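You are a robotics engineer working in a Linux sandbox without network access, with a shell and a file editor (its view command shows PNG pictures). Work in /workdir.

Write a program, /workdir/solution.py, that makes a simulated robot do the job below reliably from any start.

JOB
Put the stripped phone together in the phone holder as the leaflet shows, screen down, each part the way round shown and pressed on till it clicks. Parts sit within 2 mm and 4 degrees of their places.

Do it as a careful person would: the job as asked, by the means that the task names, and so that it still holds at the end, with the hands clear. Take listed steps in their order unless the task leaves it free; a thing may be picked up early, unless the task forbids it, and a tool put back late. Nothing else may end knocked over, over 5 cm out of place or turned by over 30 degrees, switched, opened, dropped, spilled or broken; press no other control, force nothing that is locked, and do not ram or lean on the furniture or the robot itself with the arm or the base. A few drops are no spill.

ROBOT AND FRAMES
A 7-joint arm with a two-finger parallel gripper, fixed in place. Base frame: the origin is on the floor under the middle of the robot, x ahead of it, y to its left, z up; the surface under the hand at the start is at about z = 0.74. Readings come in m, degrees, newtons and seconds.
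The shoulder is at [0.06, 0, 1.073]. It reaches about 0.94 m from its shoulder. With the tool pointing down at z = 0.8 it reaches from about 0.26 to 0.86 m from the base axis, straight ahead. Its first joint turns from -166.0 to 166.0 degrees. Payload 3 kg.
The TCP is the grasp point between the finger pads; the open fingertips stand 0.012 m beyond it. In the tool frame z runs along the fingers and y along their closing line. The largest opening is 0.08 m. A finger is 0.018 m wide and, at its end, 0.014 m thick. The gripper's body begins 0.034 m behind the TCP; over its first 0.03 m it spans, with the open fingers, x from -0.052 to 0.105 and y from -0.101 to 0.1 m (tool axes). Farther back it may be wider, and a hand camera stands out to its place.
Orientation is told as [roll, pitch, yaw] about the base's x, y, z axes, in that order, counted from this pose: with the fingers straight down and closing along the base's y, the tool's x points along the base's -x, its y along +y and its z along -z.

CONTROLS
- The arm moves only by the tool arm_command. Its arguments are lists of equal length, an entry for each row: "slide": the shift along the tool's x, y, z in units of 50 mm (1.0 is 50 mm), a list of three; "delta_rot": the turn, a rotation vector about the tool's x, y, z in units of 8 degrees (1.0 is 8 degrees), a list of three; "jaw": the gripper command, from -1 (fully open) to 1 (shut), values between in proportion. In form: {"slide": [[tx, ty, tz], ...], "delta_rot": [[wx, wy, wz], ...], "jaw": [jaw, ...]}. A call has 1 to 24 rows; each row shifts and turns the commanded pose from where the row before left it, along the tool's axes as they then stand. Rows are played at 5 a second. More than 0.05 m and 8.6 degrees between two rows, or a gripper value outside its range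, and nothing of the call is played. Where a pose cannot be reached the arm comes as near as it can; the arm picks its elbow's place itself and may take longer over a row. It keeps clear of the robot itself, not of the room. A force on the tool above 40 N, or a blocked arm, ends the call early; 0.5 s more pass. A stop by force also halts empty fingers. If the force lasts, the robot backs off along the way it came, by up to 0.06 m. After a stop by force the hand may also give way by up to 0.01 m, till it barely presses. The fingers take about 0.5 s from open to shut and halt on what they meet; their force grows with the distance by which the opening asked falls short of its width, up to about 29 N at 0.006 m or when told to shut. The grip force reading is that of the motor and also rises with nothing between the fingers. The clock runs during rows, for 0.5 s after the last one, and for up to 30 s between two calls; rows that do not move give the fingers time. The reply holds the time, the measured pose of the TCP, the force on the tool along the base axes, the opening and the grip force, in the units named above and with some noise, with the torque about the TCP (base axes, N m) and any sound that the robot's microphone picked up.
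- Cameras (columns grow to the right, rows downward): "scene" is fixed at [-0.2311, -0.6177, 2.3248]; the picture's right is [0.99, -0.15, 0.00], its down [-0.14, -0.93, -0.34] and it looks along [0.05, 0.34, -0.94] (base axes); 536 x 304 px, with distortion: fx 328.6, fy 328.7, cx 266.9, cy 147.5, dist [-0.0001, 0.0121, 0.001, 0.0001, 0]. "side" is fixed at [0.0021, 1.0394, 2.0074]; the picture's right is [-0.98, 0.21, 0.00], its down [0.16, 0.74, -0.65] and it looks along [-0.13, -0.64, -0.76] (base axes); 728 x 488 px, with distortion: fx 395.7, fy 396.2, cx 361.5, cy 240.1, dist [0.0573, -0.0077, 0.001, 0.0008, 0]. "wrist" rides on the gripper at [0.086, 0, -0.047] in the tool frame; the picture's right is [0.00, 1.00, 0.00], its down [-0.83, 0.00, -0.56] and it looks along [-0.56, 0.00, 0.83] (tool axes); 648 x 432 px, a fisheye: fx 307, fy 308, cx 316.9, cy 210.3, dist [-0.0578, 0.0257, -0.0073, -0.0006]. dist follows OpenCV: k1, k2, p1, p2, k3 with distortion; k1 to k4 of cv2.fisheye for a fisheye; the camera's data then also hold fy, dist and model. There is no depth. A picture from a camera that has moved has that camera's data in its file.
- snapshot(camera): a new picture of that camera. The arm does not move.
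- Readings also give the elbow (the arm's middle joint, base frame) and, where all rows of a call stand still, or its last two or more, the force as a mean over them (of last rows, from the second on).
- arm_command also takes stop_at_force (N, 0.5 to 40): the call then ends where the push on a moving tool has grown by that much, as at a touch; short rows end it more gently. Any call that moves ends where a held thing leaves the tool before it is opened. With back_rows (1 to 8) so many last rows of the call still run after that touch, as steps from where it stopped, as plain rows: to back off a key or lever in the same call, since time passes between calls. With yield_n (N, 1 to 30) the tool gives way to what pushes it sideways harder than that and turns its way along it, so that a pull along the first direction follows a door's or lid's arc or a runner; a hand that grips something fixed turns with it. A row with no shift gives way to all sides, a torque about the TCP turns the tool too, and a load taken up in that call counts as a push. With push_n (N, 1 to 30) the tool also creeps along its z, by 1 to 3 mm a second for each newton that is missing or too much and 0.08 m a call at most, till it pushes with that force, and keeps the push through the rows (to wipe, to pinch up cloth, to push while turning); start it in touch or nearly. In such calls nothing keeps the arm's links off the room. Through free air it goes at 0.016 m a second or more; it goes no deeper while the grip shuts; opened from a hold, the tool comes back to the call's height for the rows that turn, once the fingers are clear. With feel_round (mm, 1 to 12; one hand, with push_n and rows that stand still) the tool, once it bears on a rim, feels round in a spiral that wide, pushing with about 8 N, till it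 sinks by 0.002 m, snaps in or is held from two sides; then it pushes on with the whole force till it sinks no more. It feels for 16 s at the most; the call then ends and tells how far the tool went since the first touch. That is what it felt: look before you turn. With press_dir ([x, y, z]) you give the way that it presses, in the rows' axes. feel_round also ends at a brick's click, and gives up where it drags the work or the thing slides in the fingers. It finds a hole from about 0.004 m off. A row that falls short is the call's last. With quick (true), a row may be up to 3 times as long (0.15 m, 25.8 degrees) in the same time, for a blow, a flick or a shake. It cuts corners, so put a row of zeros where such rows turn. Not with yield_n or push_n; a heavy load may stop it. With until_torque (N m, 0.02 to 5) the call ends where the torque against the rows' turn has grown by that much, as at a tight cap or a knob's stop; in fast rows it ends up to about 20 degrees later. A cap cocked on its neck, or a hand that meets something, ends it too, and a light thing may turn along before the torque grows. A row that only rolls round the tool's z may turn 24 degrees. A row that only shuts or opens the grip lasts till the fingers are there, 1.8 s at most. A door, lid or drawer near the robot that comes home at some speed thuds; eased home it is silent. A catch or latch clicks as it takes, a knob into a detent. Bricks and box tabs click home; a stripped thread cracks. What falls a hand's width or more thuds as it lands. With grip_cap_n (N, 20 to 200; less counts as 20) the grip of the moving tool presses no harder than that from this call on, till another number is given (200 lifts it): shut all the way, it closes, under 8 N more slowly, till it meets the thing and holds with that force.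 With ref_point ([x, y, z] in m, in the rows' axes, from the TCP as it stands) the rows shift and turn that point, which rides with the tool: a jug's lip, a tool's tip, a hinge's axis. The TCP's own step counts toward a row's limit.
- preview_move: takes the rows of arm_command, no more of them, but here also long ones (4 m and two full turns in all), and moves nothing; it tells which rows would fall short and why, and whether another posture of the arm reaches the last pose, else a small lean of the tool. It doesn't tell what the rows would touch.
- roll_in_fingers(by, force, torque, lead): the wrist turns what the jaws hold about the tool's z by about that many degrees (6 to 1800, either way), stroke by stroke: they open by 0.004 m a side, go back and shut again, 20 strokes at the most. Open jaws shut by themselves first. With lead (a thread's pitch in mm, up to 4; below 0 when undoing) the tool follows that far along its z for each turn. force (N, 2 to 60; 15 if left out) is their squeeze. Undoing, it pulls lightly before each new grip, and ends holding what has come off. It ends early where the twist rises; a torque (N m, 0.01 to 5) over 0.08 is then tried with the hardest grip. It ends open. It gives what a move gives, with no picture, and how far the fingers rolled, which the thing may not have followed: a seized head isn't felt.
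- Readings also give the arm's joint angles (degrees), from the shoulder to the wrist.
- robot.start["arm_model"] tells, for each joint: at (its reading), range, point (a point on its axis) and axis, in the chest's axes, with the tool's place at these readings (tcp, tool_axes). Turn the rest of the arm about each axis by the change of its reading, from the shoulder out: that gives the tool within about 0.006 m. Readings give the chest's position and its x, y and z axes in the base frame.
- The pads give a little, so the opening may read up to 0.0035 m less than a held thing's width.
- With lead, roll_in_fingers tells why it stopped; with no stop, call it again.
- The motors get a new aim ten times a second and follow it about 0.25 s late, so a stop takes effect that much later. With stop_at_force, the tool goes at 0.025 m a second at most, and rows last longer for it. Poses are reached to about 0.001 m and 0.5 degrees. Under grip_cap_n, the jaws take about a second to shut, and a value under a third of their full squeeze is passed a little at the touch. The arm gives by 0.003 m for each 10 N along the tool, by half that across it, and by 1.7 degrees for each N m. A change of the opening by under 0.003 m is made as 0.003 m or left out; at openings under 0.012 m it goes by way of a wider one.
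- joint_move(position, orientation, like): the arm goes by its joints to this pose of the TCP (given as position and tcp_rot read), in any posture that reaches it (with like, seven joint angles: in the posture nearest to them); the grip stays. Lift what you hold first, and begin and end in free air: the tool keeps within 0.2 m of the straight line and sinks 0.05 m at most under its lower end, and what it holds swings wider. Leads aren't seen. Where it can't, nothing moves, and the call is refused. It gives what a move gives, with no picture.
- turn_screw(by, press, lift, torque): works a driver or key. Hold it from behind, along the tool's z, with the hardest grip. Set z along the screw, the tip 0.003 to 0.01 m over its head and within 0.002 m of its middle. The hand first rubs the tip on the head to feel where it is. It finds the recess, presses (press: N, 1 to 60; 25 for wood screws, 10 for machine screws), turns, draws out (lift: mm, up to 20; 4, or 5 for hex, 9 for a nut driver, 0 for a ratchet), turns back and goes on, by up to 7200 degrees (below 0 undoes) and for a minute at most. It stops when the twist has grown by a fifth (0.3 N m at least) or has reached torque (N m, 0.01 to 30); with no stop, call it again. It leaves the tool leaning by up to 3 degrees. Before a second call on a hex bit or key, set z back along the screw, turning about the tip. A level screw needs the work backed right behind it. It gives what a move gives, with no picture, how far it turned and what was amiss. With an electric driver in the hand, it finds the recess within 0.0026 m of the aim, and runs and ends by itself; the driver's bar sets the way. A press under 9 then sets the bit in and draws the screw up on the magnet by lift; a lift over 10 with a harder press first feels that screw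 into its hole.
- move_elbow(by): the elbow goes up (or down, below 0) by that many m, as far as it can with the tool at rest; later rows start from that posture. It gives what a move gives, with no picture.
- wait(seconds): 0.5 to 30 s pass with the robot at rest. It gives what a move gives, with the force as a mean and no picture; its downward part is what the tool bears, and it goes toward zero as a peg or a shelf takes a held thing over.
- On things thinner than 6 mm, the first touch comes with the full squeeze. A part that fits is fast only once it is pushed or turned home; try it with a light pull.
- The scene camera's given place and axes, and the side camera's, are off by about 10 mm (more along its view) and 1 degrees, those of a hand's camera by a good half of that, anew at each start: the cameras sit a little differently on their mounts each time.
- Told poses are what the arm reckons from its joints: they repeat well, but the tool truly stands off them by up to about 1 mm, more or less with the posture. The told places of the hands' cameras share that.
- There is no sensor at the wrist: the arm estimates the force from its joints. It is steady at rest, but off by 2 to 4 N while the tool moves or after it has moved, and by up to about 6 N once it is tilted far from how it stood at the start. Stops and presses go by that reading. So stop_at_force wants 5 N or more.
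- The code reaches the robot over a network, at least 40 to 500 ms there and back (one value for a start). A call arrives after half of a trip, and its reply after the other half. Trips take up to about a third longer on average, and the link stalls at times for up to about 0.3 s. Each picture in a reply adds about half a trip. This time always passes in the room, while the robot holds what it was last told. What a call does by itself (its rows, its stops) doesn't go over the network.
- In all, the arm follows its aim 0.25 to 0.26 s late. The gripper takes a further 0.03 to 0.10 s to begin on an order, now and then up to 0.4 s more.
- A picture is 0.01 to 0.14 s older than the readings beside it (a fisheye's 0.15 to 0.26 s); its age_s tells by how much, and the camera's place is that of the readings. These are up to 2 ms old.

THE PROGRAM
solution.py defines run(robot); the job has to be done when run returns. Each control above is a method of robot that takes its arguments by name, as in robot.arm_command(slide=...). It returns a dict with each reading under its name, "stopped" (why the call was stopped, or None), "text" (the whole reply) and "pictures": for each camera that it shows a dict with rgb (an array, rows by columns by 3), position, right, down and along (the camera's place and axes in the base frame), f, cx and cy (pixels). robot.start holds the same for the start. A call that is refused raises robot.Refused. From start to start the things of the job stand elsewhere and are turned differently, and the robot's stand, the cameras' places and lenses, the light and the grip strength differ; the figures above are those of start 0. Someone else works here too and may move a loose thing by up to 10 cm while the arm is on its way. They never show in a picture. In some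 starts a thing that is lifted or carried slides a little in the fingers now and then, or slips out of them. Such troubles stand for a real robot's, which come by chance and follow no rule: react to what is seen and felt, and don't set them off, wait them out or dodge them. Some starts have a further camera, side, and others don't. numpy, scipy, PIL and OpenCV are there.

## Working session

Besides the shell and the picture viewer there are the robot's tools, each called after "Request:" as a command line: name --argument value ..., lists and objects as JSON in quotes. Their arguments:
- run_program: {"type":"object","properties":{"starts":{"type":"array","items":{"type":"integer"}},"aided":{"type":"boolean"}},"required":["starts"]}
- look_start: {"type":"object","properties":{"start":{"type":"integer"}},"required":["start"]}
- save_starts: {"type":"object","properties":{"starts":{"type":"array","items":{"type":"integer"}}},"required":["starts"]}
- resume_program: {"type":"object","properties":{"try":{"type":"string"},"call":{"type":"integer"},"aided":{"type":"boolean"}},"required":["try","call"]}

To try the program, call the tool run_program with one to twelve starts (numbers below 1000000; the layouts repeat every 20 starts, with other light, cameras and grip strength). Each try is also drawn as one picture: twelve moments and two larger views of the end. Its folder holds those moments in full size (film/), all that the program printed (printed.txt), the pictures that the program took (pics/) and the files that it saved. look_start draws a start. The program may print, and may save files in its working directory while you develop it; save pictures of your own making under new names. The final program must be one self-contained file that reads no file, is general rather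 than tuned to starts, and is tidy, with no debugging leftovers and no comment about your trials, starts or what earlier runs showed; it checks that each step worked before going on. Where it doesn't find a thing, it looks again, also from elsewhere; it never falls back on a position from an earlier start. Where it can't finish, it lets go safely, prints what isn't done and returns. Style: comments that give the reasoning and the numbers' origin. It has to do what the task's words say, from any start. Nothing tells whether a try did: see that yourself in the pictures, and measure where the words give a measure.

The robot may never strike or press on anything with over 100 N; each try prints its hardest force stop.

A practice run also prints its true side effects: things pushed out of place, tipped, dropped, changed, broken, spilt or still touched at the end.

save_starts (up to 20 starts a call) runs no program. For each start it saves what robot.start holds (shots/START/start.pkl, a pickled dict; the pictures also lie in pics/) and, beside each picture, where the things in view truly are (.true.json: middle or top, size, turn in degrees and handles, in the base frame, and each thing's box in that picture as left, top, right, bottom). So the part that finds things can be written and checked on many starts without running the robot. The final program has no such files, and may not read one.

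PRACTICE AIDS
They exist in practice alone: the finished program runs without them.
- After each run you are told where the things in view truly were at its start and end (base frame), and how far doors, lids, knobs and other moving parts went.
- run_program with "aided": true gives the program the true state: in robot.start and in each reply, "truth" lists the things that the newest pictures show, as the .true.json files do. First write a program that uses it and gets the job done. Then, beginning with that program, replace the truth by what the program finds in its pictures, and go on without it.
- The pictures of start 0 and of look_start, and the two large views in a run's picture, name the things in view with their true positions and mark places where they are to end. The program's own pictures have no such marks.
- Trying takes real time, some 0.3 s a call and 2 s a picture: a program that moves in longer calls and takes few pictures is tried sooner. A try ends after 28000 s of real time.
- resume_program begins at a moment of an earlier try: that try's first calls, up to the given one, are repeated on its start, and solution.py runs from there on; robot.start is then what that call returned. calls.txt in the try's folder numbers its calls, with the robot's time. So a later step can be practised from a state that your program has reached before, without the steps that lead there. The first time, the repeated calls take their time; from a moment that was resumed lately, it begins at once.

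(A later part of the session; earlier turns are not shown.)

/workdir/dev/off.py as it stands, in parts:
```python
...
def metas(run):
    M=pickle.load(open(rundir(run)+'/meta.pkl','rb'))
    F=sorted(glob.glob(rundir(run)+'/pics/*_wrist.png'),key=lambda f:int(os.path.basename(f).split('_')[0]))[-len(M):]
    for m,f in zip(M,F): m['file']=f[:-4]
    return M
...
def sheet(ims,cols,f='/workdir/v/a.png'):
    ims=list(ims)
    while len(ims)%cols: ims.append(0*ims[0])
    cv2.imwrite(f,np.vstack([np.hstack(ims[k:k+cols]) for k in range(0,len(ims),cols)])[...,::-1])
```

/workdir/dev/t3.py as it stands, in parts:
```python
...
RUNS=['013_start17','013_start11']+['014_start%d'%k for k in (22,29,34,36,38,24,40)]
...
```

```bash
cd /workdir && cat src/c_vision.py
```

```text
# --------------------------------------------------------------------------------------
# Seeing: a template search in a plan view gives rough poses; fitting the model's edges to
# those of the picture makes them exact and tells how well the model explains the picture.
# --------------------------------------------------------------------------------------

def covers(shape, x, y, shrink):
    radius = np.where(x < shape.x, *shape.radii)
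    a, b = np.abs(x - shape.x) - shape.w / 2 + radius, np.abs(y - shape.y) - shape.h / 2 + radius
    depth = radius - np.hypot(np.maximum(a, 0), np.maximum(b, 0)) - np.minimum(np.maximum(a, b), 0)
    return (depth > shrink) & (depth < shape.wall)


def cast(things, origin, rays, shrink=0.0, pitch=0.4):
    """How far each ray goes till it meets one of the (shapes, pose) things, and the colour there."""
    depth, colour = np.full(len(rays), np.inf), np.full((len(rays), 3), np.nan)
    for shapes, where in things:
        o, d = apply(inv(where), origin), rays @ where[:3, :3]
        for s in shapes:
            slices = np.linspace(s.top, s.low, min(int(np.ceil((s.top - s.low) / pitch)), 20) + 1)
            t = (slices[:, None] - o[..., 2]) / np.where(np.abs(d[:, 2]) < 1e-9, 1e-9, d[:, 2])
            t[(t < 0) | ~covers(s, o[..., 0] + t * d[:, 0], o[..., 1] + t * d[:, 1], shrink)] = np.inf
            first = t.min(0)
            nearer = np.isfinite(first) & (first <= depth + 1e-6)       # a later mark paints over
            depth[nearer] = first[nearer]
            colour[nearer] = np.where(t.argmin(0)[nearer, None] == 0, s.colour, s.side)
    return depth, colour


def outline(shape, step):
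    """Points round a shape, about a step apart, and their outward normals."""
    points, normals = [], []
    for sx in SIGNS:
        radius = shape.radii[int(sx > 0)]
        keep_off = max(radius, min(0.7, shape.w / 2, shape.h / 2))      # sharp corners blur
        for sy in SIGNS:
            corner = np.array([shape.w / 2, shape.h / 2])
            for axis in (0, 1):
                length = corner[axis] - keep_off
                count = int(np.ceil(length / step - 0.2))
                for k in range(count):
                    p, n = corner.copy(), np.zeros(2)
                    p[axis], n[1 - axis] = (k + 0.5) / count * length, 1
                    points.append(p * (sx, sy))
                    normals.append(n * (sx, sy))
            count = int(np.ceil(radius * np.pi / 2 / step)) if radius > 1.5 or radius == shape.w / 2 else 0
            for k in range(count):
                angle = (k + 0.5) / count * np.pi / 2
                n = np.array([np.cos(angle), np.sin(angle)])
                points.append((corner - radius + radius * n) * (sx, sy))
                normals.append(n * (sx, sy))
    return np.reshape(points, (-1, 2)) + (shape.x, shape.y), np.reshape(normals, (-1, 2))


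def rims(shapes, pixel):
    """Points on the upper and lower rims of all shapes that pixels of this size resolve, their
    normals, and for each the number of the first shape of its kind."""
    points, normals, kinds = [], [], []
    sizes = [(s.w, s.h) for s in shapes]
    for s in shapes:
        if min(s.w, s.h) < 2 * pixel:
            continue
        p, n = outline(s, min(2.5 * pixel * max(1.0, (s.w + s.h) / 40) ** 0.5, max(1.0, (s.w + s.h) / 8)))
        for z in {s.top, s.low}:
            points.append(np.c_[p, np.full(len(p), z)])
            normals.append(np.c_[n, np.zeros(len(p))])
            kinds.append(np.full(len(p), sizes.index((s.w, s.h))))
    return np.vstack(points), np.vstack(normals), np.concatenate(kinds)


# Edges of a model as a view should show them: points in the thing's axes, their pixels, the way
# across the edge, how the colour changes that way (zero if unknown), and each point's share.
Edges = namedtuple('Edges', 'points pixels across change share')


def contrast(slope, change):
    """How steeply the colour changes the expected way, or any way where none is expected."""
    return np.where(change.any(-1), np.sum(slope * change, -1), norm(slope, axis=-1))


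class View:
    """A picture of the wrist camera, with the camera's pose and the hand as it stood."""

    def __init__(self, picture, tool, opening, mount):
        self.rgb = picture['rgb'].astype(np.float32)
        self.focus = np.array([picture['f'], picture['fy']])
        self.middle = np.array([picture['cx'], picture['cy']])
        self.dist = picture['dist']
        self.told = np.eye(4)
        axes = np.column_stack([picture['right'], picture['down'], picture['along']])
        self.told[:3, :3] = Rotation.from_matrix(axes).as_matrix()
        self.told[:3, 3] = 1000 * np.asarray(picture['position'])
        self.camera = self.told @ mount
        self.tool = tool
        self.hand = hand_shapes(opening), tool

    def project(self, points, camera=None):
        p = apply(inv(self.camera if camera is None else camera), points)
        off_axis = np.maximum(np.hypot(p[..., 0], p[..., 1]), 1e-9)
        angle = np.arctan2(off_axis, p[..., 2])
        bent = angle * np.polyval([*self.dist[3::-1], 1.0], np.minimum(angle, 1.4) ** 2)
        return p[..., :2] * (bent / off_axis)[..., None] * self.focus + self.middle

    def within(self, pixels):
        """Inside the picture and the fisheye's circle, which closes in one focal length out."""
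        size = np.array(self.rgb.shape[1::-1])
        return np.all((pixels > 4) & (pixels < size - 5), -1) & (norm(pixels - self.middle, axis=-1) < self.focus[0])

    def shows(self, points):
        eye = self.camera[:3, 3]
        hidden = cast([self.hand], eye, unit(points - eye))[0] < norm(points - eye, axis=1)
        return self.within(self.project(points)) & ~hidden

    def pixel_size(self, point):
        return norm(point - self.camera[:3, 3]) / self.focus[0]

    def sample(self, pixels, image=None):
        pixels = pixels.astype(np.float32)
        return cv2.remap(self.rgb if image is None else image, pixels[..., 0], pixels[..., 1],
                         cv2.INTER_CUBIC, borderMode=cv2.BORDER_REPLICATE)

    def plan(self, plane, half, step):
        """The square of a plane within half of its origin, as seen from straight above."""
        ticks = np.arange(-half, half + 1) * step
        x, y = np.meshgrid(ticks, ticks)
        blur = max(0.3, 0.4 * step / self.pixel_size(plane[:3, 3]))     # against aliasing
        pixels = self.project(apply(plane, np.dstack([x, y, 0 * x])))
        return self.sample(pixels, cv2.GaussianBlur(self.rgb, (0, 0), blur))

    def expect(self, shapes, where, others=()):
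        """The edges that a thing at that pose would show, among other things and the hand."""
        eye, size = self.camera[:3, 3], self.pixel_size(where[:3, 3])
        local, normals, kinds = rims(shapes, size)
        points, normals = apply(where, local), normals @ where[:3, :3].T
        rays, tangents = unit(points - eye), np.cross(where[:3, 2], normals)
        sideways = unit(np.cross(tangents, rays))
        sideways *= np.sign(np.sum(sideways * normals, 1))[:, None]
        things = [*others, (shapes, where), self.hand]

        def beside(pixels, things):
            return cast(things, eye, unit(points + pixels * size * sideways - eye))[1]

        inner, outer = beside(-0.8, things), beside(0.8, things)
        change, pixels = np.nan_to_num(outer - inner), self.project(points)
        keep = (self.within(pixels) & (cast(things, eye, rays, 0.1)[0] > norm(points - eye, axis=1) - 0.3)
                & np.isnan(beside(-3, [self.hand])[:, 0]) & np.isnan(beside(3, [self.hand])[:, 0])
                & ((np.isnan(inner[:, 0]) != np.isnan(outer[:, 0])) | (norm(change, axis=1) > 40)))
        across = unit(self.project(points + 0.1 * tangents) - pixels)[:, ::-1] * (-1, 1)
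        across *= np.sign(np.sum(across * (self.project(points + 0.1 * sideways) - pixels), 1))[:, None]
        share = np.bincount(kinds[keep])[kinds[keep]] ** -0.5           # so that marks count beside a long outline
        return Edges(local[keep], pixels[keep], across[keep], unit(change[keep]), share)

    def measure(self, edges, reach):
        """Finds the edges in the picture, up to reach pixels off: where, how surely, and the bright side."""
        # Colour profiles across the edge, in quarter pixels, averaged over three along it.
        offsets = np.arange(-reach - 2, reach + 2.01, 0.25)
        line = edges.pixels[:, None] + offsets[:, None] * edges.across[:, None]
        profile = sum(self.sample(line + k * edges.across[:, None, ::-1] * (-1, 1)) for k in (-1, 0, 1)) / 3
        slope = 4 * gaussian_filter1d(profile, 2.8, axis=1, order=1, mode='nearest')
        strength = contrast(slope, edges.change[:, None])

        # Of the peaks the strongest wins, a near one before a far one.
        before, here, after = strength[:, 7:-9], strength[:, 8:-8], strength[:, 9:-7]
        merit = np.where((here >= before) & (here > after), here, 0) / (1 + (offsets[8:-8] / reach) ** 2)
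        pick = np.arange(len(merit)), merit.argmax(1)
        a, b, c, seen = before[pick], here[pick], after[pick], slope[:, 8:-8][pick]
        found = offsets[8:-8][pick[1]] + 0.125 * np.clip((a - c) / np.minimum(a - 2 * b + c, -1e-6), -1, 1)
        agreement = np.clip((b / np.maximum(norm(seen, axis=1), 1e-6) - 0.4) / 0.3, 0, 1)
        weight = np.clip((b - 3) / 7, 0, 1) * agreement * (merit[pick] > 0)     # grain alone gives about 3
        return edges.pixels + found[:, None] * edges.across, weight, np.sign(seen.sum(1))


def sweep(view, shapes, where, extent, others=()):
    """Tries poses within extent (x, y, z and the turns about them) on a grid that shifts the
    edges by about a pixel a step, and returns the one whose edges the picture shows best."""
    edges = view.expect(shapes, where, others)
    if not len(edges.points):
        return where
    axes = np.flatnonzero(extent)
    rates = np.array([view.project(apply(where @ nudge(0.01 * np.eye(6)[k]), edges.points)) - edges.pixels for k in axes]) / 0.01
    counts = np.asarray(extent)[axes] * np.sqrt(np.mean(np.sum(rates ** 2, 2), 1))
    counts *= min(1.0, (12000 / np.prod(2 * counts + 1)) ** (1 / len(axes)))       # keeps the work in bounds
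    ticks = [np.linspace(-1, 1, 2 * int(np.ceil(n)) + 1) for n in counts]
    grid = np.stack(np.meshgrid(*ticks), -1).reshape(-1, len(axes))
    smooth = cv2.GaussianBlur(view.rgb, (0, 0), 0.7)
    down, right = np.gradient(smooth, axis=(0, 1))
    scores = []
    for chunk in np.array_split(grid * np.asarray(extent)[axes], len(grid) // 1000 + 1):
        pixels = edges.pixels + np.tensordot(chunk, rates, 1)
        slope = view.sample(pixels, right) * edges.across[:, :1] + view.sample(pixels, down) * edges.across[:, 1:]
        strength = contrast(slope, edges.change)
        scores.append(strength / (np.abs(strength) + 12) @ edges.share / edges.share.sum())
    six = np.zeros(6)
    six[axes] = grid[np.argmax(np.concatenate(scores) - 0.01 * norm(grid, axis=1))] * np.asarray(extent)[axes]
    return where @ nudge(six)


Fit = namedtuple('Fit', 'pose support count doubt mount')


def fit(shapes, where, views, slack, others=(), prior=None, mount_slack=np.zeros(6), reach=2.5):
    """Fits a thing's pose to the edges in the views, starting at where.

    slack says how far (x, y, z, then the turns about them) it may be from the prior pose.
    With mount_slack the camera's seat on the hand is fitted, too. The last unknown is how far
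    bright areas bleed into dark ones. support is the share of the model's edges that was found.
    """
    prior = where if prior is None else prior
    spread = np.r_[slack, mount_slack, 0.3]
    free = np.flatnonzero(spread)
    cameras = [v.camera for v in views]
    x = np.r_[gap(prior, where) * (spread[:6] > 0), np.zeros(7)]

    def misses(x):
        place, mount = prior @ nudge(x[:6]), nudge(x[6:12])
        return np.concatenate([np.sum((v.project(apply(place, e.points), c @ mount) - found) * e.across, 1) - x[12] * bright
                               for v, c, e, found, _, bright in seen])

    for reach in np.geomspace(reach, 1.5, 2 + int(np.log(reach / 1.5) / 0.6)):
        expected = [v.expect(shapes, prior @ nudge(x[:6]), others) for v in views]
        seen = [(v, c, e, *v.measure(e, reach)) for v, c, e in zip(views, cameras, expected) if len(e.points)]
        if not seen:
            return Fit(where, 0.0, 0, np.asarray(slack, float), np.eye(4))
        weight = np.concatenate([entry[4] for entry in seen])
        miss = misses(x)
        rates = np.column_stack([(misses(x + 1e-3 * np.eye(13)[k]) - miss) / 1e-3 for k in free])
        step = np.zeros(len(free))
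        for k in range(10):                 # outliers count less and less; a point is good to 0.5 px
            trust = weight / (1 + ((miss + rates @ step) / max(0.35, 0.6 * reach * 0.7 ** k)) ** 2) / 0.5 ** 2
            normal = rates.T @ (rates * trust[:, None]) + np.diag(spread[free] ** -2.0)
            step = -np.linalg.solve(normal, rates.T @ (trust * miss) + x[free] / spread[free] ** 2)
        x[free] += step
        for v, c in zip(views, cameras):
            v.camera = c @ nudge(x[6:12])
    good = weight * np.clip(2 - np.abs(misses(x)) / 0.5, 0, 1)
    doubt = np.zeros(13)
    doubt[free] = np.sqrt(np.diag(inv(normal)))
    support = np.average(good, weights=np.concatenate([e.share for e in expected]))
    return Fit(prior @ nudge(x[:6]), support, int(good.sum()), doubt[:6], nudge(x[6:12]))


def search(view, shapes, ground, about, radius, swing=180.0, keep=3):
    """The likeliest poses of a thing on a ground of that colour, as (likeness, pose), best first.

    It is sought in the plane of the pose about, within radius of it and turned by up to swing.
    """
    body = shapes[0]
    size, top = max(body.w, body.h), np.median([s.top for s in shapes])
    pixel = view.pixel_size(about[:3, 3])
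    step = max(0.7 * pixel, size / 60)
    nx, ny = (int((side / 2 + 2 + size / 25) / step + 0.5) for side in (body.w, body.h))
    x, y = np.meshgrid(*((np.arange(2 * (2 * n + 1)) - 2 * n - 0.5) * step / 2 for n in (nx, ny)))
    grid, window = np.c_[x.ravel(), y.ravel(), np.full(x.size, top)], (2 * nx + 1, 2 * ny + 1)

    def template(where):
        """The thing as the camera would see it there, brought into the plane of its top."""
        eye = apply(inv(where), view.camera[:3, 3])
        colours = cast([(shapes, np.eye(4))], eye, unit(grid - eye), pitch=step)[1]
        image = np.where(np.isnan(colours), ground, colours).reshape(*x.shape, 3).astype(np.float32)
        image = cv2.resize(cv2.GaussianBlur(image, (0, 0), max(1.0, 1.7 * pixel / step)), window, interpolation=cv2.INTER_AREA)
        image -= image.mean((0, 1))
        return image / norm(image)

    span = int(radius / step)
    half = span + int(np.hypot(nx, ny)) + 2
    plan = view.plan(about @ pose(z=top), half, step)
    count = int(np.ceil(swing / np.degrees(3 * step / size)))           # the ends move by 1.5 steps
    off = np.hypot(*np.meshgrid(*[np.arange(-span, span + 1)] * 2)) > span + 0.5
    hits = []
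    for yaw in np.linspace(-swing, swing, 2 * count + 1)[int(swing == 180):]:
        turned, turn = about @ pose(yaw=yaw), pose(yaw=yaw)[:2, :2]
        image = cv2.warpAffine(plan, np.c_[turn, half - turn @ (span + nx, span + ny)],
                               (2 * (span + nx) + 1, 2 * (span + ny) + 1), flags=cv2.WARP_INVERSE_MAP | cv2.INTER_LINEAR)
        variance = (cv2.blur(image * image, window) - cv2.blur(image, window) ** 2).sum(2)[ny:-ny, nx:-nx]
        # Normalised correlation, with a floor under the variance so that plain ground scores low.
        likeness = cv2.matchTemplate(image, template(turned), cv2.TM_CCORR) / np.sqrt(np.prod(window) * (variance + 300))
        likeness[off] = -1
        for _ in range(keep + 2):
            _, best, _, at = cv2.minMaxLoc(likeness)
            hits.append((best, turned @ pose(*(np.array(at) - span) * step)))
            cv2.circle(likeness, at, min(nx, ny), -1, -1)
    chosen = []
    for best, where in sorted(hits, key=lambda hit: -hit[0]):
        if best < 0.2 or len(chosen) == keep:
            break
        if not any(norm(gap(other, where)[:2]) < min(body.w, body.h) / 2 and abs(gap(other, where)[5]) < 45
                   for _, other in chosen) and view.shows(apply(where, [[0, 0, top]]))[0]:
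            chosen.append((best, where))
    return chosen


def locate(view, shapes, ground, about, radius, swing, slack, others=()):
    """The best fit of a thing near a pose."""
    loose = 1 + max(shapes[0].w, shapes[0].h) / 40                      # how rough the search leaves it
    fits = [fit(shapes, sweep(view, shapes, where, (loose, loose, 0, 0, 0, min(6, swing)), others), [view], slack, others,
                reach=2.5 + slack[2] / 3) for _, where in search(view, shapes, ground, about, radius, swing)]
    return max(fits, key=lambda f: f.support, default=None)
```

```bash
cd /workdir && cat src/d_arm.py src/e_job.py && cat dev/build.py dev/h_log.py dev/h_data.py dev/off.py dev/t3.py
```

```text
# --------------------------------------------------------------------------------------
# The arm
# --------------------------------------------------------------------------------------

class Trouble(Exception):
    """A step didn't work out; whoever catches this looks again and tries anew."""


def stance(point, yaw, pitch=0.0, roll=0.0):
    """A pose of the tool. At yaw 0 the camera is on the -x side; pitch swings the wrist to +x."""
    return pose(*point, yaw, pitch, roll) @ DOWN


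def angles_of(tool):
    """Yaw, pitch and roll of a pose of the tool."""
    return Rotation.from_matrix((tool @ DOWN)[:3, :3]).as_euler('xyz', degrees=True)[::-1]


class Arm:
    def __init__(self, robot):
        self.robot, self.reply = robot, robot.start
        self.aim = self.here                # the commanded pose, from which the next row counts
        self.jaw = 1 - np.clip(self.opening, 0, 80) / 40
        self.clicks = 0
        self.mount = np.eye(4)              # how the wrist camera truly sits against its told pose

        model = robot.start['arm_model']
        points, along = 1000 * np.array(model['point']), np.array(model['tool_axes'])[:, 2]
        hand = 1000 * np.array(model['tcp']) - points[5]
        self.shoulder = 1000 * np.array(robot.start['chest position']) + points[1]
        self.stretch = norm(points[3] - points[1]) + norm(points[5] - points[3])
        self.hand_length, self.hand_offset = hand @ along, norm(np.cross(hand, along))
        self.roll_range = model['range'][6]

    @property
    def here(self):
        return stance(1000 * np.array(self.reply['position']), *self.reply['tcp_rot'][::-1])

    @property
    def opening(self):
        return 1000 * self.reply['grip_width']

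    @property
    def load(self):
        return self.reply['force'][2]

    def bearing(self, tool):
        return np.degrees(np.arctan2(*(tool[:2, 3] - self.shoulder[:2])[::-1]))

    def last_joint(self, tool):
        """With the tool pointing down, the last joint stands near the arm's bearing less the yaw."""
        middle = np.mean(self.roll_range)
        return middle + wrap(self.bearing(tool) - angles_of(tool)[0] - middle)

    def spare_reach(self, tool):
        """By how much the arm could stretch further at this pose."""
        flange = tool[:3, 3] - self.hand_length * tool[:3, 2] - self.shoulder
        along = flange @ tool[:3, 2]
        return self.stretch - np.hypot(along, norm(flange - along * tool[:3, 2]) - self.hand_offset)

    def reaches(self, tool):
        # The margins keep off the stretched elbow and allow for the roughness of last_joint.
        low, high = self.roll_range
        return self.spare_reach(tool) > 8 and low + 12 < self.last_joint(tool) < high - 12

    def play(self, poses, **options):
        """Sends the tool through the poses, a row each. A stop raises Trouble."""
        for first in range(0, len(poses), 24):
            rows = []
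            for target in poses[first:first + 24]:
                rows.append(gap(self.aim, target))
                self.aim = target
            rows = np.array(rows)
            self.reply = self.robot.arm_command(slide=(rows[:, :3] / 50).tolist(), delta_rot=(rows[:, 3:] / 8).tolist(),
                                                jaw=[self.jaw] * len(rows), **options)
            self.clicks += sum(line.startswith('heard') and 'snap' in line for line in self.reply['text'].splitlines())
            if self.reply['stopped']:
                self.aim = self.here
                raise Trouble('the arm stopped: %s' % self.reply['stopped'])

    def go(self, target, step=35.0, still=2, **options):
        """Goes straight to a pose in free air, turning the way that the last joint allows."""
        start, end = angles_of(self.aim), angles_of(target)
        start[0] += 360 * np.round((self.bearing(self.aim) - self.reply['joint angles'][6] - start[0]) / 360)
        end[0] = self.bearing(target) - self.last_joint(target)
        origin, way = self.aim[:3, 3], target[:3, 3] - self.aim[:3, 3]
        count = int(max(norm(way) / step, norm(end - start) / 7.5)) + 1
        self.play([stance(origin + k * way, *(start + k * (end - start))) for k in np.arange(1, count + 1) / count]
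                  + [target] * still, **options)
        # In free air the tool is within 0.5 mm and 0.25 degrees of its aim; more is an error of the tally.
        here = self.here
        shift = np.clip(target[:3, 3] - here[:3, 3], -0.6, 0.6)
        self.aim = pose(*shift) @ here @ nudge(np.r_[0, 0, 0, np.clip(gap(here, target)[3:], -0.35, 0.35)])

    def travel(self, target, height):
        """Goes to a pose by way of at least that height."""
        height = max(height, target[2, 3])
        if self.aim[2, 3] < height - 1:
            self.go(raised(self.aim, height - self.aim[2, 3]), still=0)
        if height > target[2, 3] + 1:
            self.go(raised(target, height - target[2, 3]), still=0)
        self.go(target)

    def set_jaws(self, opening, rows=4, **options):
        self.jaw = 1 - np.clip(opening, 0, 80) / 40
        self.play([self.aim] * rows, **options)

    def view_of(self, reply):
        return View(reply['pictures']['wrist'], self.here, self.opening, self.mount)

    def look(self):
        return self.view_of(self.robot.snapshot(camera='wrist'))


LENS = np.array([86.0, 0.0, -47.0])         # the wrist camera in tool axes


def viewpoint(point, yaw, distance, angle, pitch=0.0):
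    """The pose of the tool from which the camera sees a point at that distance, and at that angle
    to the fingers' direction. The picture spans -5 to 73 degrees; the fingers stand at 55."""
    tool = stance((0, 0, 0), yaw, pitch)
    sight = LENS + distance * np.array([-np.sin(np.radians(angle)), 0, np.cos(np.radians(angle))])
    return pose(*(point - apply(tool, sight))) @ tool


TABLE = 740.0
HIGH = 1050.0


class Job:
    def __init__(self, robot):
        self.arm = Arm(robot)
        self.holder = None

    def find_holder(self):
        arm = self.arm
        view = arm.view_of(arm.robot.start)
        for _, where in search(view, HOLDER, MAT, pose(400, 0, TABLE), 600, 90):
            arm.travel(viewpoint(where[:3, 3], arm.bearing(where), 350, 25), HIGH)
            found = locate(arm.look(), HOLDER, MAT, where, 60, 15, (15, 15, 15, 3, 3, 8))
            if found and found.support > 0.6:
                holder = levelled(found.pose)
                self.holder = holder if holder[:2, 1] @ holder[:2, 3] > 0 else holder @ pose(yaw=180)
                return

    def calibrate(self):
        arm, rough = self.arm, self.holder
        views, seen = [], []

        def disagreement(x):
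            holder, mount = rough @ pose(*x[:4]), nudge(x[4:])
            return np.concatenate([gap(holder, v.told @ mount @ s) for v, s in zip(views, seen)] + [0.3 * x[4:] / MOUNT_SLACK])

        for turn, distance, angle, pitch in ((90, 190, 25, 0), (45, 150, 28, 0), (90, 130, 30, 20), (135, 160, 22, -20),
                                             (180, 170, 35, 25), (180, 140, 30, 0), (225, 150, 28, 0)):
            tool = viewpoint(apply(self.holder, (0, 0, PAD_TOP)), yaw_of(rough) + turn, distance, angle, pitch)
            if not arm.reaches(tool):
                continue
            arm.travel(tool, 0)
            view = arm.look()
            found = locate(view, HOLDER, MAT, self.holder, 25, 8, (10, 10, 15, 3, 3, 5))
            if found and found.support > 0.7:
                views.append(view)
                seen.append(inv(view.camera) @ found.pose)
                x = least_squares(disagreement, np.zeros(10)).x
                self.holder, arm.mount = rough @ pose(*x[:4]), nudge(x[4:])
        for v in views:
            v.camera = v.told @ arm.mount
        found = fit(HOLDER, self.holder, views, (5, 5, 5, 0, 0, 2), mount_slack=MOUNT_SLACK, reach=2.5)
        self.holder, arm.mount = found.pose, arm.mount @ found.mount
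        return x, found, views


MOUNT_SLACK = np.array([6, 6, 10, 0.7, 0.7, 0.7])
import glob,sys
t=''.join(open(f).read() for f in sorted(glob.glob('/workdir/src/*.py')))
open('/workdir/dev/prog.py','w').write(t)
if len(sys.argv)>1:
    open('/workdir/solution.py','w').write(t+''.join(open(f).read() for f in sys.argv[1:] if f!='-'))


# ======================= development harness =======================
import pickle as _pk, time as _time, traceback as _tb, sys as _sys
np.set_printoptions(precision=2, suppress=True, linewidth=200)
_LOG = open('log.txt', 'w'); _META = []; _T0 = _time.time()
def log(*a): print(*a, file=_LOG); _LOG.flush()
def ps(m): return '[%.1f %.1f %.1f | %.1f %.1f %.1f]' % (*m[:3, 3], *Rotation.from_matrix(m[:3, :3]).as_euler('xyz', degrees=True)[::-1])
class _Robot:
    def __init__(s, r): s.r = r; s.start = r.start; s.Refused = r.Refused; s.n = 0; s.truth = r.start.get('truth'); s.known = {}; s.note(s.truth)
    def note(s, truth):
        for t in truth or []:
            if 'size' not in t or any(k in t['name'] for k in ('thumb','plug','controller')): continue
            new = (tuple(np.round(1e3 * np.array(t['centre']))), t['yaw'], t['tilt']); old = s.known.get(t['name'])
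            if old and (norm(np.subtract(new[0], old[0])) > 0.5 or new[1:] != old[1:]): log('      truth', t['name'], [int(v) for v in new[0]], new[1:])
            s.known[t['name']] = new
    def __getattr__(s, name):
        def call(**kw):
            s.n += 1; r = getattr(s.r, name)(**kw)
            if name == 'snapshot': s.truth = r.get('truth'); s.note(s.truth)
            extra = [l for l in r['text'].split('\n') if l.split(':')[0] not in ('t','position','tcp_rot','force','moment','grip_width','grip_force','joint angles','elbow','chest position','chest axes','stops so far','mean force') and not l.startswith('joints allow')]
            if name != 'snapshot' and extra: log('      #%d %s: %s' % (s.n, name, ' | '.join(extra)))
            return r
        return call
_look = Arm.look
def _look2(s):
    v = _look(s); v.n = s.robot.n
    _META.append(dict(n=s.robot.n, tool=s.here, opening=s.opening, mount=s.mount, truth=s.robot.truth, label=getattr(s, 'label', _sys._getframe(1).f_code.co_name)))
    _pk.dump(_META, open('meta.pkl', 'wb')); return v
Arm.look = _look2

OFFS = {'coin motor':(-63,-92),'grilled earpiece':(-21,-92),'headphone module':(21,-92),'square camera':(63,-92),'phone main board':(-45,-9.5),'narrow charging board':(40,-9.5),'inner cover':(-40,82.5),'long loudspeaker':(40,82.5),'phone frame':0,'flat battery':0,'phone back shell':0}
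def run(robot):
    robot = _Robot(robot); j = Job(robot); a = j.arm
    log('arm', a.shoulder, a.stretch, a.hand_length, a.hand_offset)
    j.find_holder(); log('rough', ps(j.holder))
    x, found, fits = j.calibrate(); H = j.holder
    log('x', x); log('holder', ps(H), 'mount', gap(np.eye(4), a.mount), 'support %.2f' % found.support, found.doubt, len(fits))
    _pk.dump(dict(holder=H, mount=a.mount), open('cal.pkl', 'wb'))
    # touch
    a.travel(stance(apply(H, (44.1, 0, PAD_TOP + TIP + 6)), yaw_of(H) + 90), 830); a.set_jaws(0)
    s = ''
    for k in range(12):
        a.play([raised(a.aim, -0.5), raised(a.aim, -1), raised(a.aim, -1), raised(a.aim, -1)])
        s += '%.1f:%.0f ' % (a.here[2, 3] - TIP - PAD_TOP - H[2, 3], a.load)
        if a.load > 8: break
    log('touch', s); a.go(raised(a.here, 40)); a.set_jaws(80)
    a.label = 'leaflet'; a.travel(viewpoint(apply(H, (0, 120, 0)), yaw_of(H) + 90, 330, 35), 900); a.look()
    for sx in (1, -1):
        a.label = 'survey%d' % sx; a.travel(viewpoint(apply(H, (235 * sx, -15, 10)), yaw_of(H) + 180, 260, 22), 900); a.look()
    for name in OFFS:
        if name not in robot.known: log('unknown', name); continue
        c, yaw, _ = robot.known[name]; c = np.array([c[0], c[1], 751.0])
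        turn = 90 if name in ('coin motor', 'grilled earpiece', 'headphone module') else 180
        a.set_jaws(80 if name.split()[-1] in ('board', 'cover', 'loudspeaker', 'frame', 'battery', 'shell') else 22)
        for tag, tool in (('A', viewpoint(c, yaw + turn, 170 if turn == 180 and 'camera' not in name else 120, 22)), ('B', stance(c + (0, 0, 37), yaw + turn))):
            if not a.reaches(tool): log('cannot reach', name, tag, a.spare_reach(tool)); continue
            a.label = name + ':' + tag; a.travel(tool, 820); a.look()
            log(a.label, 'spare %.0f' % a.spare_reach(tool), 'j7 %.0f/%.0f' % (a.last_joint(tool), a.reply['joint angles'][6]), 'j4 %.0f' % a.reply['joint angles'][3], gap(tool, a.here))
    a.go(raised(a.here, 60))
    log('calls', robot.n, 'time %.0f' % (_time.time() - _T0))
import sys,time,json,pickle,glob,os; sys.path.insert(0,'/workdir/dev')
from prog import *
np.set_printoptions(precision=2,suppress=True,linewidth=200)
def ps(m): return '[%.1f %.1f %.1f | %.1f %.1f %.1f]' % (*m[:3, 3], *Rotation.from_matrix(m[:3, :3]).as_euler('xyz', degrees=True)[::-1])
def rundir(r):
    return r if os.path.isdir(r) else glob.glob('/workdir/runs/'+r)[0]
def metas(run):
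    M=pickle.load(open(rundir(run)+'/meta.pkl','rb'))
    F=sorted(glob.glob(rundir(run)+'/pics/*_wrist.png'),key=lambda f:int(os.path.basename(f).split('_')[0]))[-len(M):]
    for m,f in zip(M,F): m['file']=f[:-4]
    return M
def view(run,m,mount=None):
    f=m['file']; pic=json.load(open(f+'.json')); pic['rgb']=cv2.imread(f+'.png')[...,::-1]
    v=View(pic,m['tool'],m['opening'],m['mount'] if mount is None else mount); v.n=m['n']; return v
def overlay(v,shapes,where,others=(),k=4,box=None,text='',gamma=0.8,reach=1.5):
    e=v.expect(shapes,where,others)
    if box is None:
        p=v.project(apply(where,rims(shapes[:1],0.8)[0])); c=(p.min(0)+p.max(0))/2; h=(p.max(0)-p.min(0)).max()/2+12
    else: c,h=np.array(box[:2],float),box[2]
    S=k if k>20 else int(2*h*k); k=S/(2*h)
    M=np.array([[k,0,S/2-k*c[0]],[0,k,S/2-k*c[1]]]); im=cv2.warpAffine(v.rgb,M,(S,S),flags=cv2.INTER_CUBIC)
    im=np.ascontiguousarray((255*(np.clip(im,0,255)/255)**gamma).astype(np.uint8))
    if len(e.points):
        p=e.pixels; found,weight,_=v.measure(e,reach); miss=np.abs(np.sum((p-found)*e.across,1))
        for q,w,m in zip(p@M[:,:2].T+M[:,2],weight,miss):
            cv2.circle(im,(int(q[0]*4),int(q[1]*4)),3,(0,255,0) if w>0.5 and m<0.8 else (255,0,0) if w>0.5 else (255,0,255),-1,cv2.LINE_AA,2)
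    for i,t in enumerate(text.split('\n')): cv2.putText(im,t,(3,13+13*i),0,0.42,(255,255,0),2); cv2.putText(im,t,(3,13+13*i),0,0.42,(0,0,0),1)
    return im
def sheet(ims,cols,f='/workdir/v/a.png'):
    ims=list(ims)
    while len(ims)%cols: ims.append(0*ims[0])
    cv2.imwrite(f,np.vstack([np.hstack(ims[k:k+cols]) for k in range(0,len(ims),cols)])[...,::-1])
from off import *
P={'coin motor':MOTOR,'grilled earpiece':EARPIECE,'headphone module':HEADPHONE,'square camera':CAMERA,'phone main board':MAIN_BOARD,'narrow charging board':CHARGER,'inner cover':COVER,'long loudspeaker':SPEAKER,'phone frame':FRAME,'flat battery':BATTERY,'phone back shell':SHELL}
RUNS=['013_start17','013_start11']+['014_start%d'%k for k in (22,29,34,36,38,24,40)]
def truths(M):
    T={}
    for m in M:
        for t in m['truth'] or []:
            if 'size' in t: T[t['name']]=t
    return T
if __name__=='__main__':
  tag=sys.argv[1]; names=[n for n in P if any(k in n for k in sys.argv[2].split(','))]
  ims=[]
  for name in names:
    for run in RUNS:
        M=metas(run); T=truths(M); H=pickle.load(open(rundir(run)+'/cal.pkl','rb'))['holder']
        m=[m for m in M if m['label']==name+':'+tag]
        if not m: ims.append(np.zeros((200,200,3),np.uint8)); continue
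        v=view(run,m[0]); t=T[name]; tp=pose(1e3*t['centre'][0],1e3*t['centre'][1],H[2,3]+10.8,t['yaw'])
        f=locate(v,P[name],CREAM,tp@pose(3,2,0,5),12,20,(3,3,0.3,0.3,0.3,6))
        if f is None: ims.append(overlay(v,P[name],tp,k=200,text='none')); continue
        g=gap(tp,f.pose); ims.append(overlay(v,P[name],f.pose,k=200,text='s%.2f n%d\n%.1f %.1f %.1f'%(f.support,f.count,g[0],g[1],g[5])))
  sheet(ims,9)
```

```bash
cd /workdir && cat dev/base2.py dev/ex5.py; cat dev/layouts.py; python dev/layouts.py | head -80; ls runs runs/014_start22 runs/014_start22/pics
```

```text
import numpy as np, cv2, pickle, json
from scipy.spatial.transform import Rotation as Rot
R0 = np.diag([-1.0, 1.0, -1.0])
CAM_T = np.array([86., 0, -47])
def rot_of(rpy): return Rot.from_euler('xyz', rpy, degrees=True).as_matrix() @ R0
def down(yaw, pitch=0, roll=0): return rot_of([roll, pitch, yaw])
def rz(y): return Rot.from_euler('z', y, degrees=True).as_matrix()
LOG = open('log.txt', 'w')
def log(*a): print(*a, file=LOG); LOG.flush()
class Arm:
    def __init__(s, robot):
        s.r = robot; s.last = robot.start; s.jaw = -1.0; s.cp = s.p; s.cR = s.R; s.n = 0
    @property
    def p(s): return np.array(s.last['position'], float) * 1e3
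    @property
    def R(s): return rot_of(s.last['tcp_rot'])
    def brief(s):
        r = s.last
        extra = [l for l in r['text'].split('\n') if l.split(':')[0] not in ('t','position','tcp_rot','force','moment','grip_width','grip_force','joint angles','elbow','chest position','chest axes','stops so far') and not l.startswith('joints allow')]
        return '#%d %s %s cz%.1f F%s M%s w%.1f g%.1f %s' % (s.n, np.round(s.p, 1), r['tcp_rot'], s.cp[2], r['force'], r['moment'], r['grip_width'] * 1e3, r['grip_force'], ' | '.join(extra))
    def go(s, p, R=None, step=40, turn=7.5, tail=0, free=True, **kw):
        p = np.array(p, float); R = s.cR if R is None else R
        while True:
            rv = Rot.from_matrix(s.cR.T @ R).as_rotvec()
            n = int(max(1, np.ceil(np.linalg.norm(p - s.cp) / step), np.ceil(np.degrees(np.linalg.norm(rv)) / turn)))
            m = min(n, 24 - tail); sl, dr = [], []; d = (p - s.cp) / n
            for i in range(m):
                sl.append((s.cR.T @ d / 50).tolist()); dr.append((np.degrees(rv) / n / 8).tolist())
                s.cR = s.cR @ Rot.from_rotvec(rv / n).as_matrix(); s.cp = s.cp + d
            if m == n: sl += [[0,0,0]] * tail; dr += [[0,0,0]] * tail
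            s.last = s.r.arm_command(slide=sl, delta_rot=dr, jaw=[s.jaw] * len(sl), **kw); s.n += 1
            if s.last['stopped']: s.cp = s.p; s.cR = s.R; log('STOP', s.brief()); return s.last
            if m == n: break
        if free:
            s.cp = s.p + np.clip(s.cp - s.p, -0.55, 0.55)
            e = np.degrees(Rot.from_matrix(s.cR @ s.R.T).as_rotvec())
            s.cR = Rot.from_rotvec(np.radians(np.clip(e, -0.3, 0.3))).as_matrix() @ s.R
        return s.last
    def exact(s, p, R, tol=0.22, tries=14):
        p = np.array(p, float)
        s.go(p, R, tail=1)
        for k in range(tries):
            if np.abs(s.p - p)[:2].max() < tol: break
            s.go(p + [0, 0, 6] + np.random.uniform(-2, 2, 3), R); s.go(p, R, tail=1)
    def width(s, w, n=3, **kw):
        s.jaw = 1 - w / 40
        s.last = s.r.arm_command(slide=[[0,0,0]] * n, delta_rot=[[0,0,0]] * n, jaw=[s.jaw] * n, **kw); s.n += 1
    def snap(s, name):
        r = s.r.snapshot(camera='wrist'); s.n += 1
        pickle.dump(dict(pic=r['pictures']['wrist'], position=s.last['position'], tcp_rot=s.last['tcp_rot'], truth=r.get('truth'), w=s.last['grip_width']), open(name + '.pkl', 'wb'))
        return r
H = np.array([578.25, -85.63, 760.7]); HY = -90.12
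# name: rest pose, seat (x,y,z over floor), grip turn, width, tip height, top, press points
PARTS = dict(
 frame=([455.94, -368.58, 751.2, -65.08], (0, 0, -3.7), 180, 57, -2, 3.7, []),
 hp=([452.52, 123.23, 751.3, -88.2], (-53.5, 17, 0), 90, 12.5, 0.3, 4.5, [(0,0)]),
 ear=([450.8, 165.33, 751.3, -88.2], (-53, 0, 0), 90, 8, 0.3, 4.2, [(0,0)]),
 coin=([449.5, 207.32, 751.3, -88.2], (-53, -17, 0), 90, 11, 0.3, 4.4, [(0,0)]),
 main=([531.93, 192.3, 751.1, -88.2], (-30, 0, 0), 180, 53, -1, 3.5, [(2,0)]),
 cam=([453.86, 81.34, 751.2, -88.2], (-36, 0, 1.2), 180, 11, 0.8, 6, [(0,0)]),
 chg=([535.06, 107.4, 751.0, -88.2], (53, 0, 0), 180, 43.5, -1, 4.2, [(0,0)]),
 cov=([624.04, 190.81, 751.1, -88.2], (-37.7, 0, 1.7), 180, 56, 0.3, 4, [(0,0)]),
 spk=([627.01, 110.33, 751.0, -88.2], (53.3, 0, 0), 180, 53.4, 1.5, 6, [(0,0)]),
 bat=([539.07, -329.5, 751.3, -65.1], (16, 0, 0), 180, 53.4, 1.0, 5.2, [(0,0)]),
 shell=([622.36, -290.46, 751.1, -65.1], (0, 0, -1), 180, 60, 1, 8, [(0,0)]))
def truth(r, key):
    return [(t['centre'], t.get('yaw'), t.get('tilt'), t.get('foot_top_z')) for t in r.get('truth') or [] if key in t['name']]
KEY = dict(frame='frame', hp='headphone', ear='earpiece', coin='coin', main='main', cam='square', chg='charging b', cov='inner', spk='loud', bat='battery', shell='shell')
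def descend(a, by, limit, n, stop_snap=False):
    s = ''
    for k in range(n):
        a.go(a.cp - [0, 0, by], step=0.5, tail=2, free=False)
        h = [l for l in a.last['text'].split('\n') if l.startswith('heard')]
        s += '%.1f:%.0fN%s ' % (a.p[2] - 12 - H[2], a.last['force'][2], h or '')
        if (stop_snap and h) or a.last['force'][2] > limit or a.last['stopped']: break
    log('   ', s, '| xy', np.round(rz(-HY) @ (a.p - H), 1)[:2])
def do(a, name, off=(0, 0, 0)):
    rest, seat, turn, w, tip, top, presses = PARTS[name]
    log('====', name, 'call', a.n)
    R = down(rest[3] + turn); g = np.array(rest[:3]) + [0, 0, 12 + tip]
    a.jaw = 1 - min(80, w + 8) / 40
    a.go(np.r_[a.cp[:2], 820]); a.go(np.r_[g[:2], 820], R); a.exact(g + [0, 0, 8], R); a.snap(name + '_0pre')
    a.go(g, R, step=2, tail=1)
    a.width(0, n=8, grip_cap_n=20); gp = a.p; gR = a.R; log('grip', (gR.T @ (gp - g)).round(1), a.last['grip_width'], a.last['grip_force'])
    a.snap(name + '_1grip')
    a.go(g + [0, 0, 10], R, step=3); a.go(np.r_[g[:2], 800], R); log('lift', a.p.round(1), truth(a.snap(name + '_2lift'), KEY[name]))
    R = down(HY + turn + off[2]); t = H + rz(HY) @ (np.array(seat, float) + [off[0], off[1], 0]) + [0, 0, 12 + tip + gp[2] - g[2]]
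    t[:2] += (rz(HY - rest[3]) @ (gR @ np.diag([1, 0, 0]) @ gR.T @ (gp - g)))[:2]
    a.go(np.r_[t[:2], 800], R); a.go(t + [0, 0, 12], R); a.exact(t + [0, 0, 7], R); log('hover; tip at seat %.1f' % (t[2] - 12 - H[2])); a.snap(name + '_3hover')
    a.go(t + [0, 0, 4.5], R, step=1, tail=2, free=False)
    descend(a, 1, 4, 10)
    a.snap(name + '_4down')
    a.width(w + 4, n=4)
    if 'heard' in a.last['text']: log(a.brief())
    a.go(a.p + [0, 0, 25], step=5, tail=2); log('up', truth(a.snap(name + '_5up'), KEY[name]))
    for q in presses:
        a.width(0, n=4)
        a.exact(H + rz(HY) @ (np.array(seat, float) + [q[0], q[1], top + 12 + 5]), R, tol=0.6)
        a.go(a.cp - [0, 0, 2], step=1)
        descend(a, 1.0, 22, 16, True)
        a.go(a.p + [0, 0, 25], step=5); a.width(60); log('up', truth(a.snap(name + '_6up'), KEY[name]))
def run(robot):
    a = Arm(robot)
    for n in PARTS: do(a, n)
import pickle, json, numpy as np
OFF={'coin motor':(-63,-92),'grilled earpiece':(-21,-92),'headphone module':(21,-92),'square camera':(63,-92),'phone main board':(-45,-9.5),'narrow charging board':(40,-9.5),'inner cover':(-40,82.5),'long loudspeaker':(40,82.5),'small parts rest':(0,0)}
OFFL={'phone frame':(0,-91.5),'flat battery':(0,0),'phone back shell':(0,91.5),'large parts rest':(0,0)}
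def r2(y): y=np.radians(y); return np.array([[np.cos(y),-np.sin(y)],[np.sin(y),np.cos(y)]])
def layout(i):
    T={}
    for c in ['scene','wrist','side']:
        for t in json.load(open(f'/workdir/shots/{i}/pics/000_{c}.true.json'))['things']:
            if 'size' in t: T[t['name']]=t
    out={}
    for O in (OFF,OFFL):
        c=[(np.array(T[n]['centre'][:2])*1e3-r2(T[n]['yaw'])@O[n],T[n]['yaw']) for n in O if n in T]
        if c:
            y=c[0][1]; m=np.mean([a for a,_ in c],0)
            for n in O: out[n]=(*(m+r2(y)@O[n]),y)
    return out,T
if __name__=='__main__':
  for i in range(20):
    L,T=layout(i); s=pickle.load(open(f'/workdir/shots/{i}/start.pkl','rb'))
    sh=np.array(s['arm_model']['point'][0][:2])*1e3
    f=lambda n:'%3.0f/%3.0f'%(np.hypot(*(np.array(L[n][:2])-sh)),(np.degrees(np.arctan2(L[n][1]-sh[1],L[n][0]-sh[0]))-L[n][2]-90)) if n in L else '  -    '
    print('%2d'%i,sh,' '.join(n.split()[-1][:5]+' '+f(n) for n in ('inner cover','long loudspeaker','phone main board','narrow charging board','square camera','phone back shell','phone frame')), [round(L[n][2]) for n in ('small parts rest','large parts rest') if n in L])
 0 [60.  0.] cover 596/ 17 louds 578/  9 board 510/ 20 board 487/ 11 camer 402/ 10 shell 632/-52 frame 540/-68 [-88, -65]
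 1 [60.  0.] cover 731/ 27 louds 698/ 21 board 652/ 31 board 613/ 24 camer 529/ 25 shell 683/-26 frame 524/-34 [-50, -36]
 2 [60.  0.] cover 653/ 14 louds 638/  7 board 566/ 17 board 547/  9 camer 462/  7 shell 649/ -5 frame 467/ -7 [-35, -65]
 3 [60.  0.] cover 675/  9 louds 667/  2 board 585/ 11 board 575/  3 camer 492/  1 shell 695/-23 frame 530/-30 [-35, -44]
 4 [60.  0.] cover 642/  7 louds 637/ -0 board 551/  9 board 545/ -0 camer 463/ -3 shell 707/-17 frame 535/-23 [-33, -54]
 5 [60.  0.] cover 790/ 32 louds 751/ 27 board 717/ 36 board 670/ 31 camer 588/ 33 shell 731/  5 frame 549/  7 [-57, -68]
 6 [60.  0.] cover 641/ 29 louds 606/ 22 board 565/ 34 board 522/ 26 camer 438/ 28 shell 596/-17 frame 425/-25 [-52, -45]
 7 [60.  0.] cover 666/ 25 louds 635/ 19 board 586/ 30 board 549/ 22 camer 464/ 23 shell 693/-22 frame 527/-29 [-51, -47]
 8 [60.  0.] cover 606/ 15 louds 591/  7 board 519/ 18 board 500/  9 camer 415/  7 shell 646/-23 frame 483/-31 [-42, -56]
 9 [60.  0.] cover 757/ 31 louds 720/ 25 board 682/ 35 board 637/ 29 camer 554/ 31 shell 803/ -9 frame 623/-12 [-61, -53]
10 [60.  0.] cover 730/ 26 louds 698/ 21 board 651/ 30 board 613/ 24 camer 528/ 25 shell 743/-34 frame 601/-44 [-60, -32]
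11 [60.  0.] cover 645/ 16 louds 627/  9 board 559/ 20 board 537/ 11 camer 452/ 10 shell 611/-15 frame 437/-21 [-32, -44]
12 [60.  0.] cover 637/ 14 louds 623/  6 board 550/ 16 board 532/  7 camer 447/  6 shell 696/-39 frame 566/-51 [-37, -23]
13 [60.  0.] cover 849/ 30 louds 812/ 25 board 773/ 33 board 730/ 28 camer 646/ 30 shell 734/ 13 frame 557/ 17 [-48, -68]
14 [60.  0.] cover 637/ 23 louds 610/ 16 board 555/ 27 board 522/ 19 camer 436/ 20 shell 735/-30 frame 584/-39 [-53, -39]
15 [60.  0.] cover 682/ 35 louds 639/ 29 board 612/ 40 board 560/ 34 camer 480/ 37 shell 577/  4 frame 395/  6 [-50, -63]
16 [60.  0.] cover 737/ 32 louds 697/ 27 board 663/ 37 board 616/ 30 camer 534/ 33 shell 678/-19 frame 508/-26 [-53, -40]
17 [60.  0.] cover 854/ 27 louds 820/ 22 board 776/ 31 board 736/ 25 camer 652/ 26 shell 732/ 16 frame 558/ 21 [-46, -71]
18 [60.  0.] cover 749/ 18 louds 728/ 12 board 663/ 21 board 639/ 13 camer 553/ 13 shell 800/-13 frame 623/-16 [-39, -45]
19 [60.  0.] cover 748/ 25 louds 718/ 19 board 668/ 28 board 632/ 22 camer 547/ 23 shell 746/-26 frame 586/-33 [-56, -37]
runs:
002_start0
003_start0
004_start0
005_start0
006_start0
007_start0
008_start0
009_start0
010_start0
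011_start0
012_start0
013_start11
013_start17
014_start21
014_start22
014_start24
014_start29
014_start34
014_start36
014_start38
014_start40

runs/014_start22:
cal.pkl
calls.txt
film
film.png
log.txt
meta.pkl
pics
printed.txt
solution.py

runs/014_start22/pics:
000_scene.json
000_scene.png
000_side.json
000_side.png
000_wrist.json
000_wrist.png
005_wrist.json
005_wrist.png
007_wrist.json
007_wrist.png
010_wrist.json
010_wrist.png
012_wrist.json
012_wrist.png
016_wrist.json
016_wrist.png
019_wrist.json
019_wrist.png
021_wrist.json
021_wrist.png
025_wrist.json
025_wrist.png
046_wrist.json
046_wrist.png
048_wrist.json
048_wrist.png
051_wrist.json
051_wrist.png
056_wrist.json
056_wrist.png
061_wrist.json
061_wrist.png
067_wrist.json
067_wrist.png
071_wrist.json
071_wrist.png
077_wrist.json
077_wrist.png
082_wrist.json
082_wrist.png
088_wrist.json
088_wrist.png
092_wrist.json
092_wrist.png
097_wrist.json
097_wrist.png
101_wrist.json
101_wrist.png
106_wrist.json
106_wrist.png
109_wrist.json
109_wrist.png
114_wrist.json
114_wrist.png
117_wrist.json
117_wrist.png
122_wrist.json
122_wrist.png
125_wrist.json
125_wrist.png
130_wrist.json
130_wrist.png
133_wrist.json
133_wrist.png
138_wrist.json
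138_wrist.png
141_wrist.json
141_wrist.png
145_wrist.json
145_wrist.png
149_wrist.json
149_wrist.png
```

View /workdir/start0/pics/000_wrist.png

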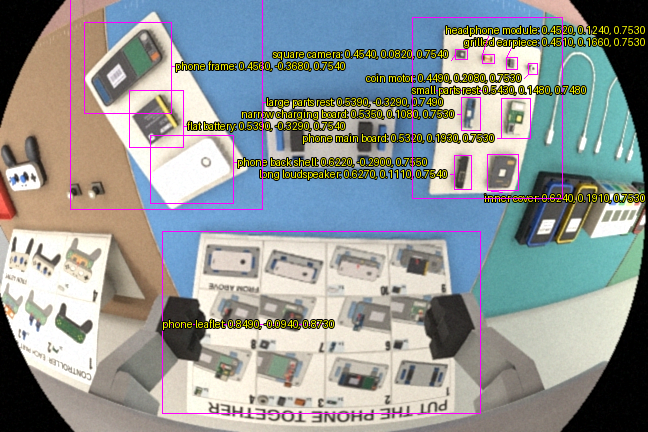

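```bash
cd /workdir && python dev/build.py && cat > dev/t5.py <<'EOF'
from t3 import *
ims=[]
for run in RUNS[:3]+RUNS[4:5]:
    M=metas(run)
    for l in ('leaflet','survey1','survey-1'):
        m=[m for m in M if m['label']==l][0]
        ims.append(cv2.imread(m['file']+'.png')[...,::-1])
sheet(ims,3)
EOF
cd dev && python t5.py
```

```text
(no output)
```

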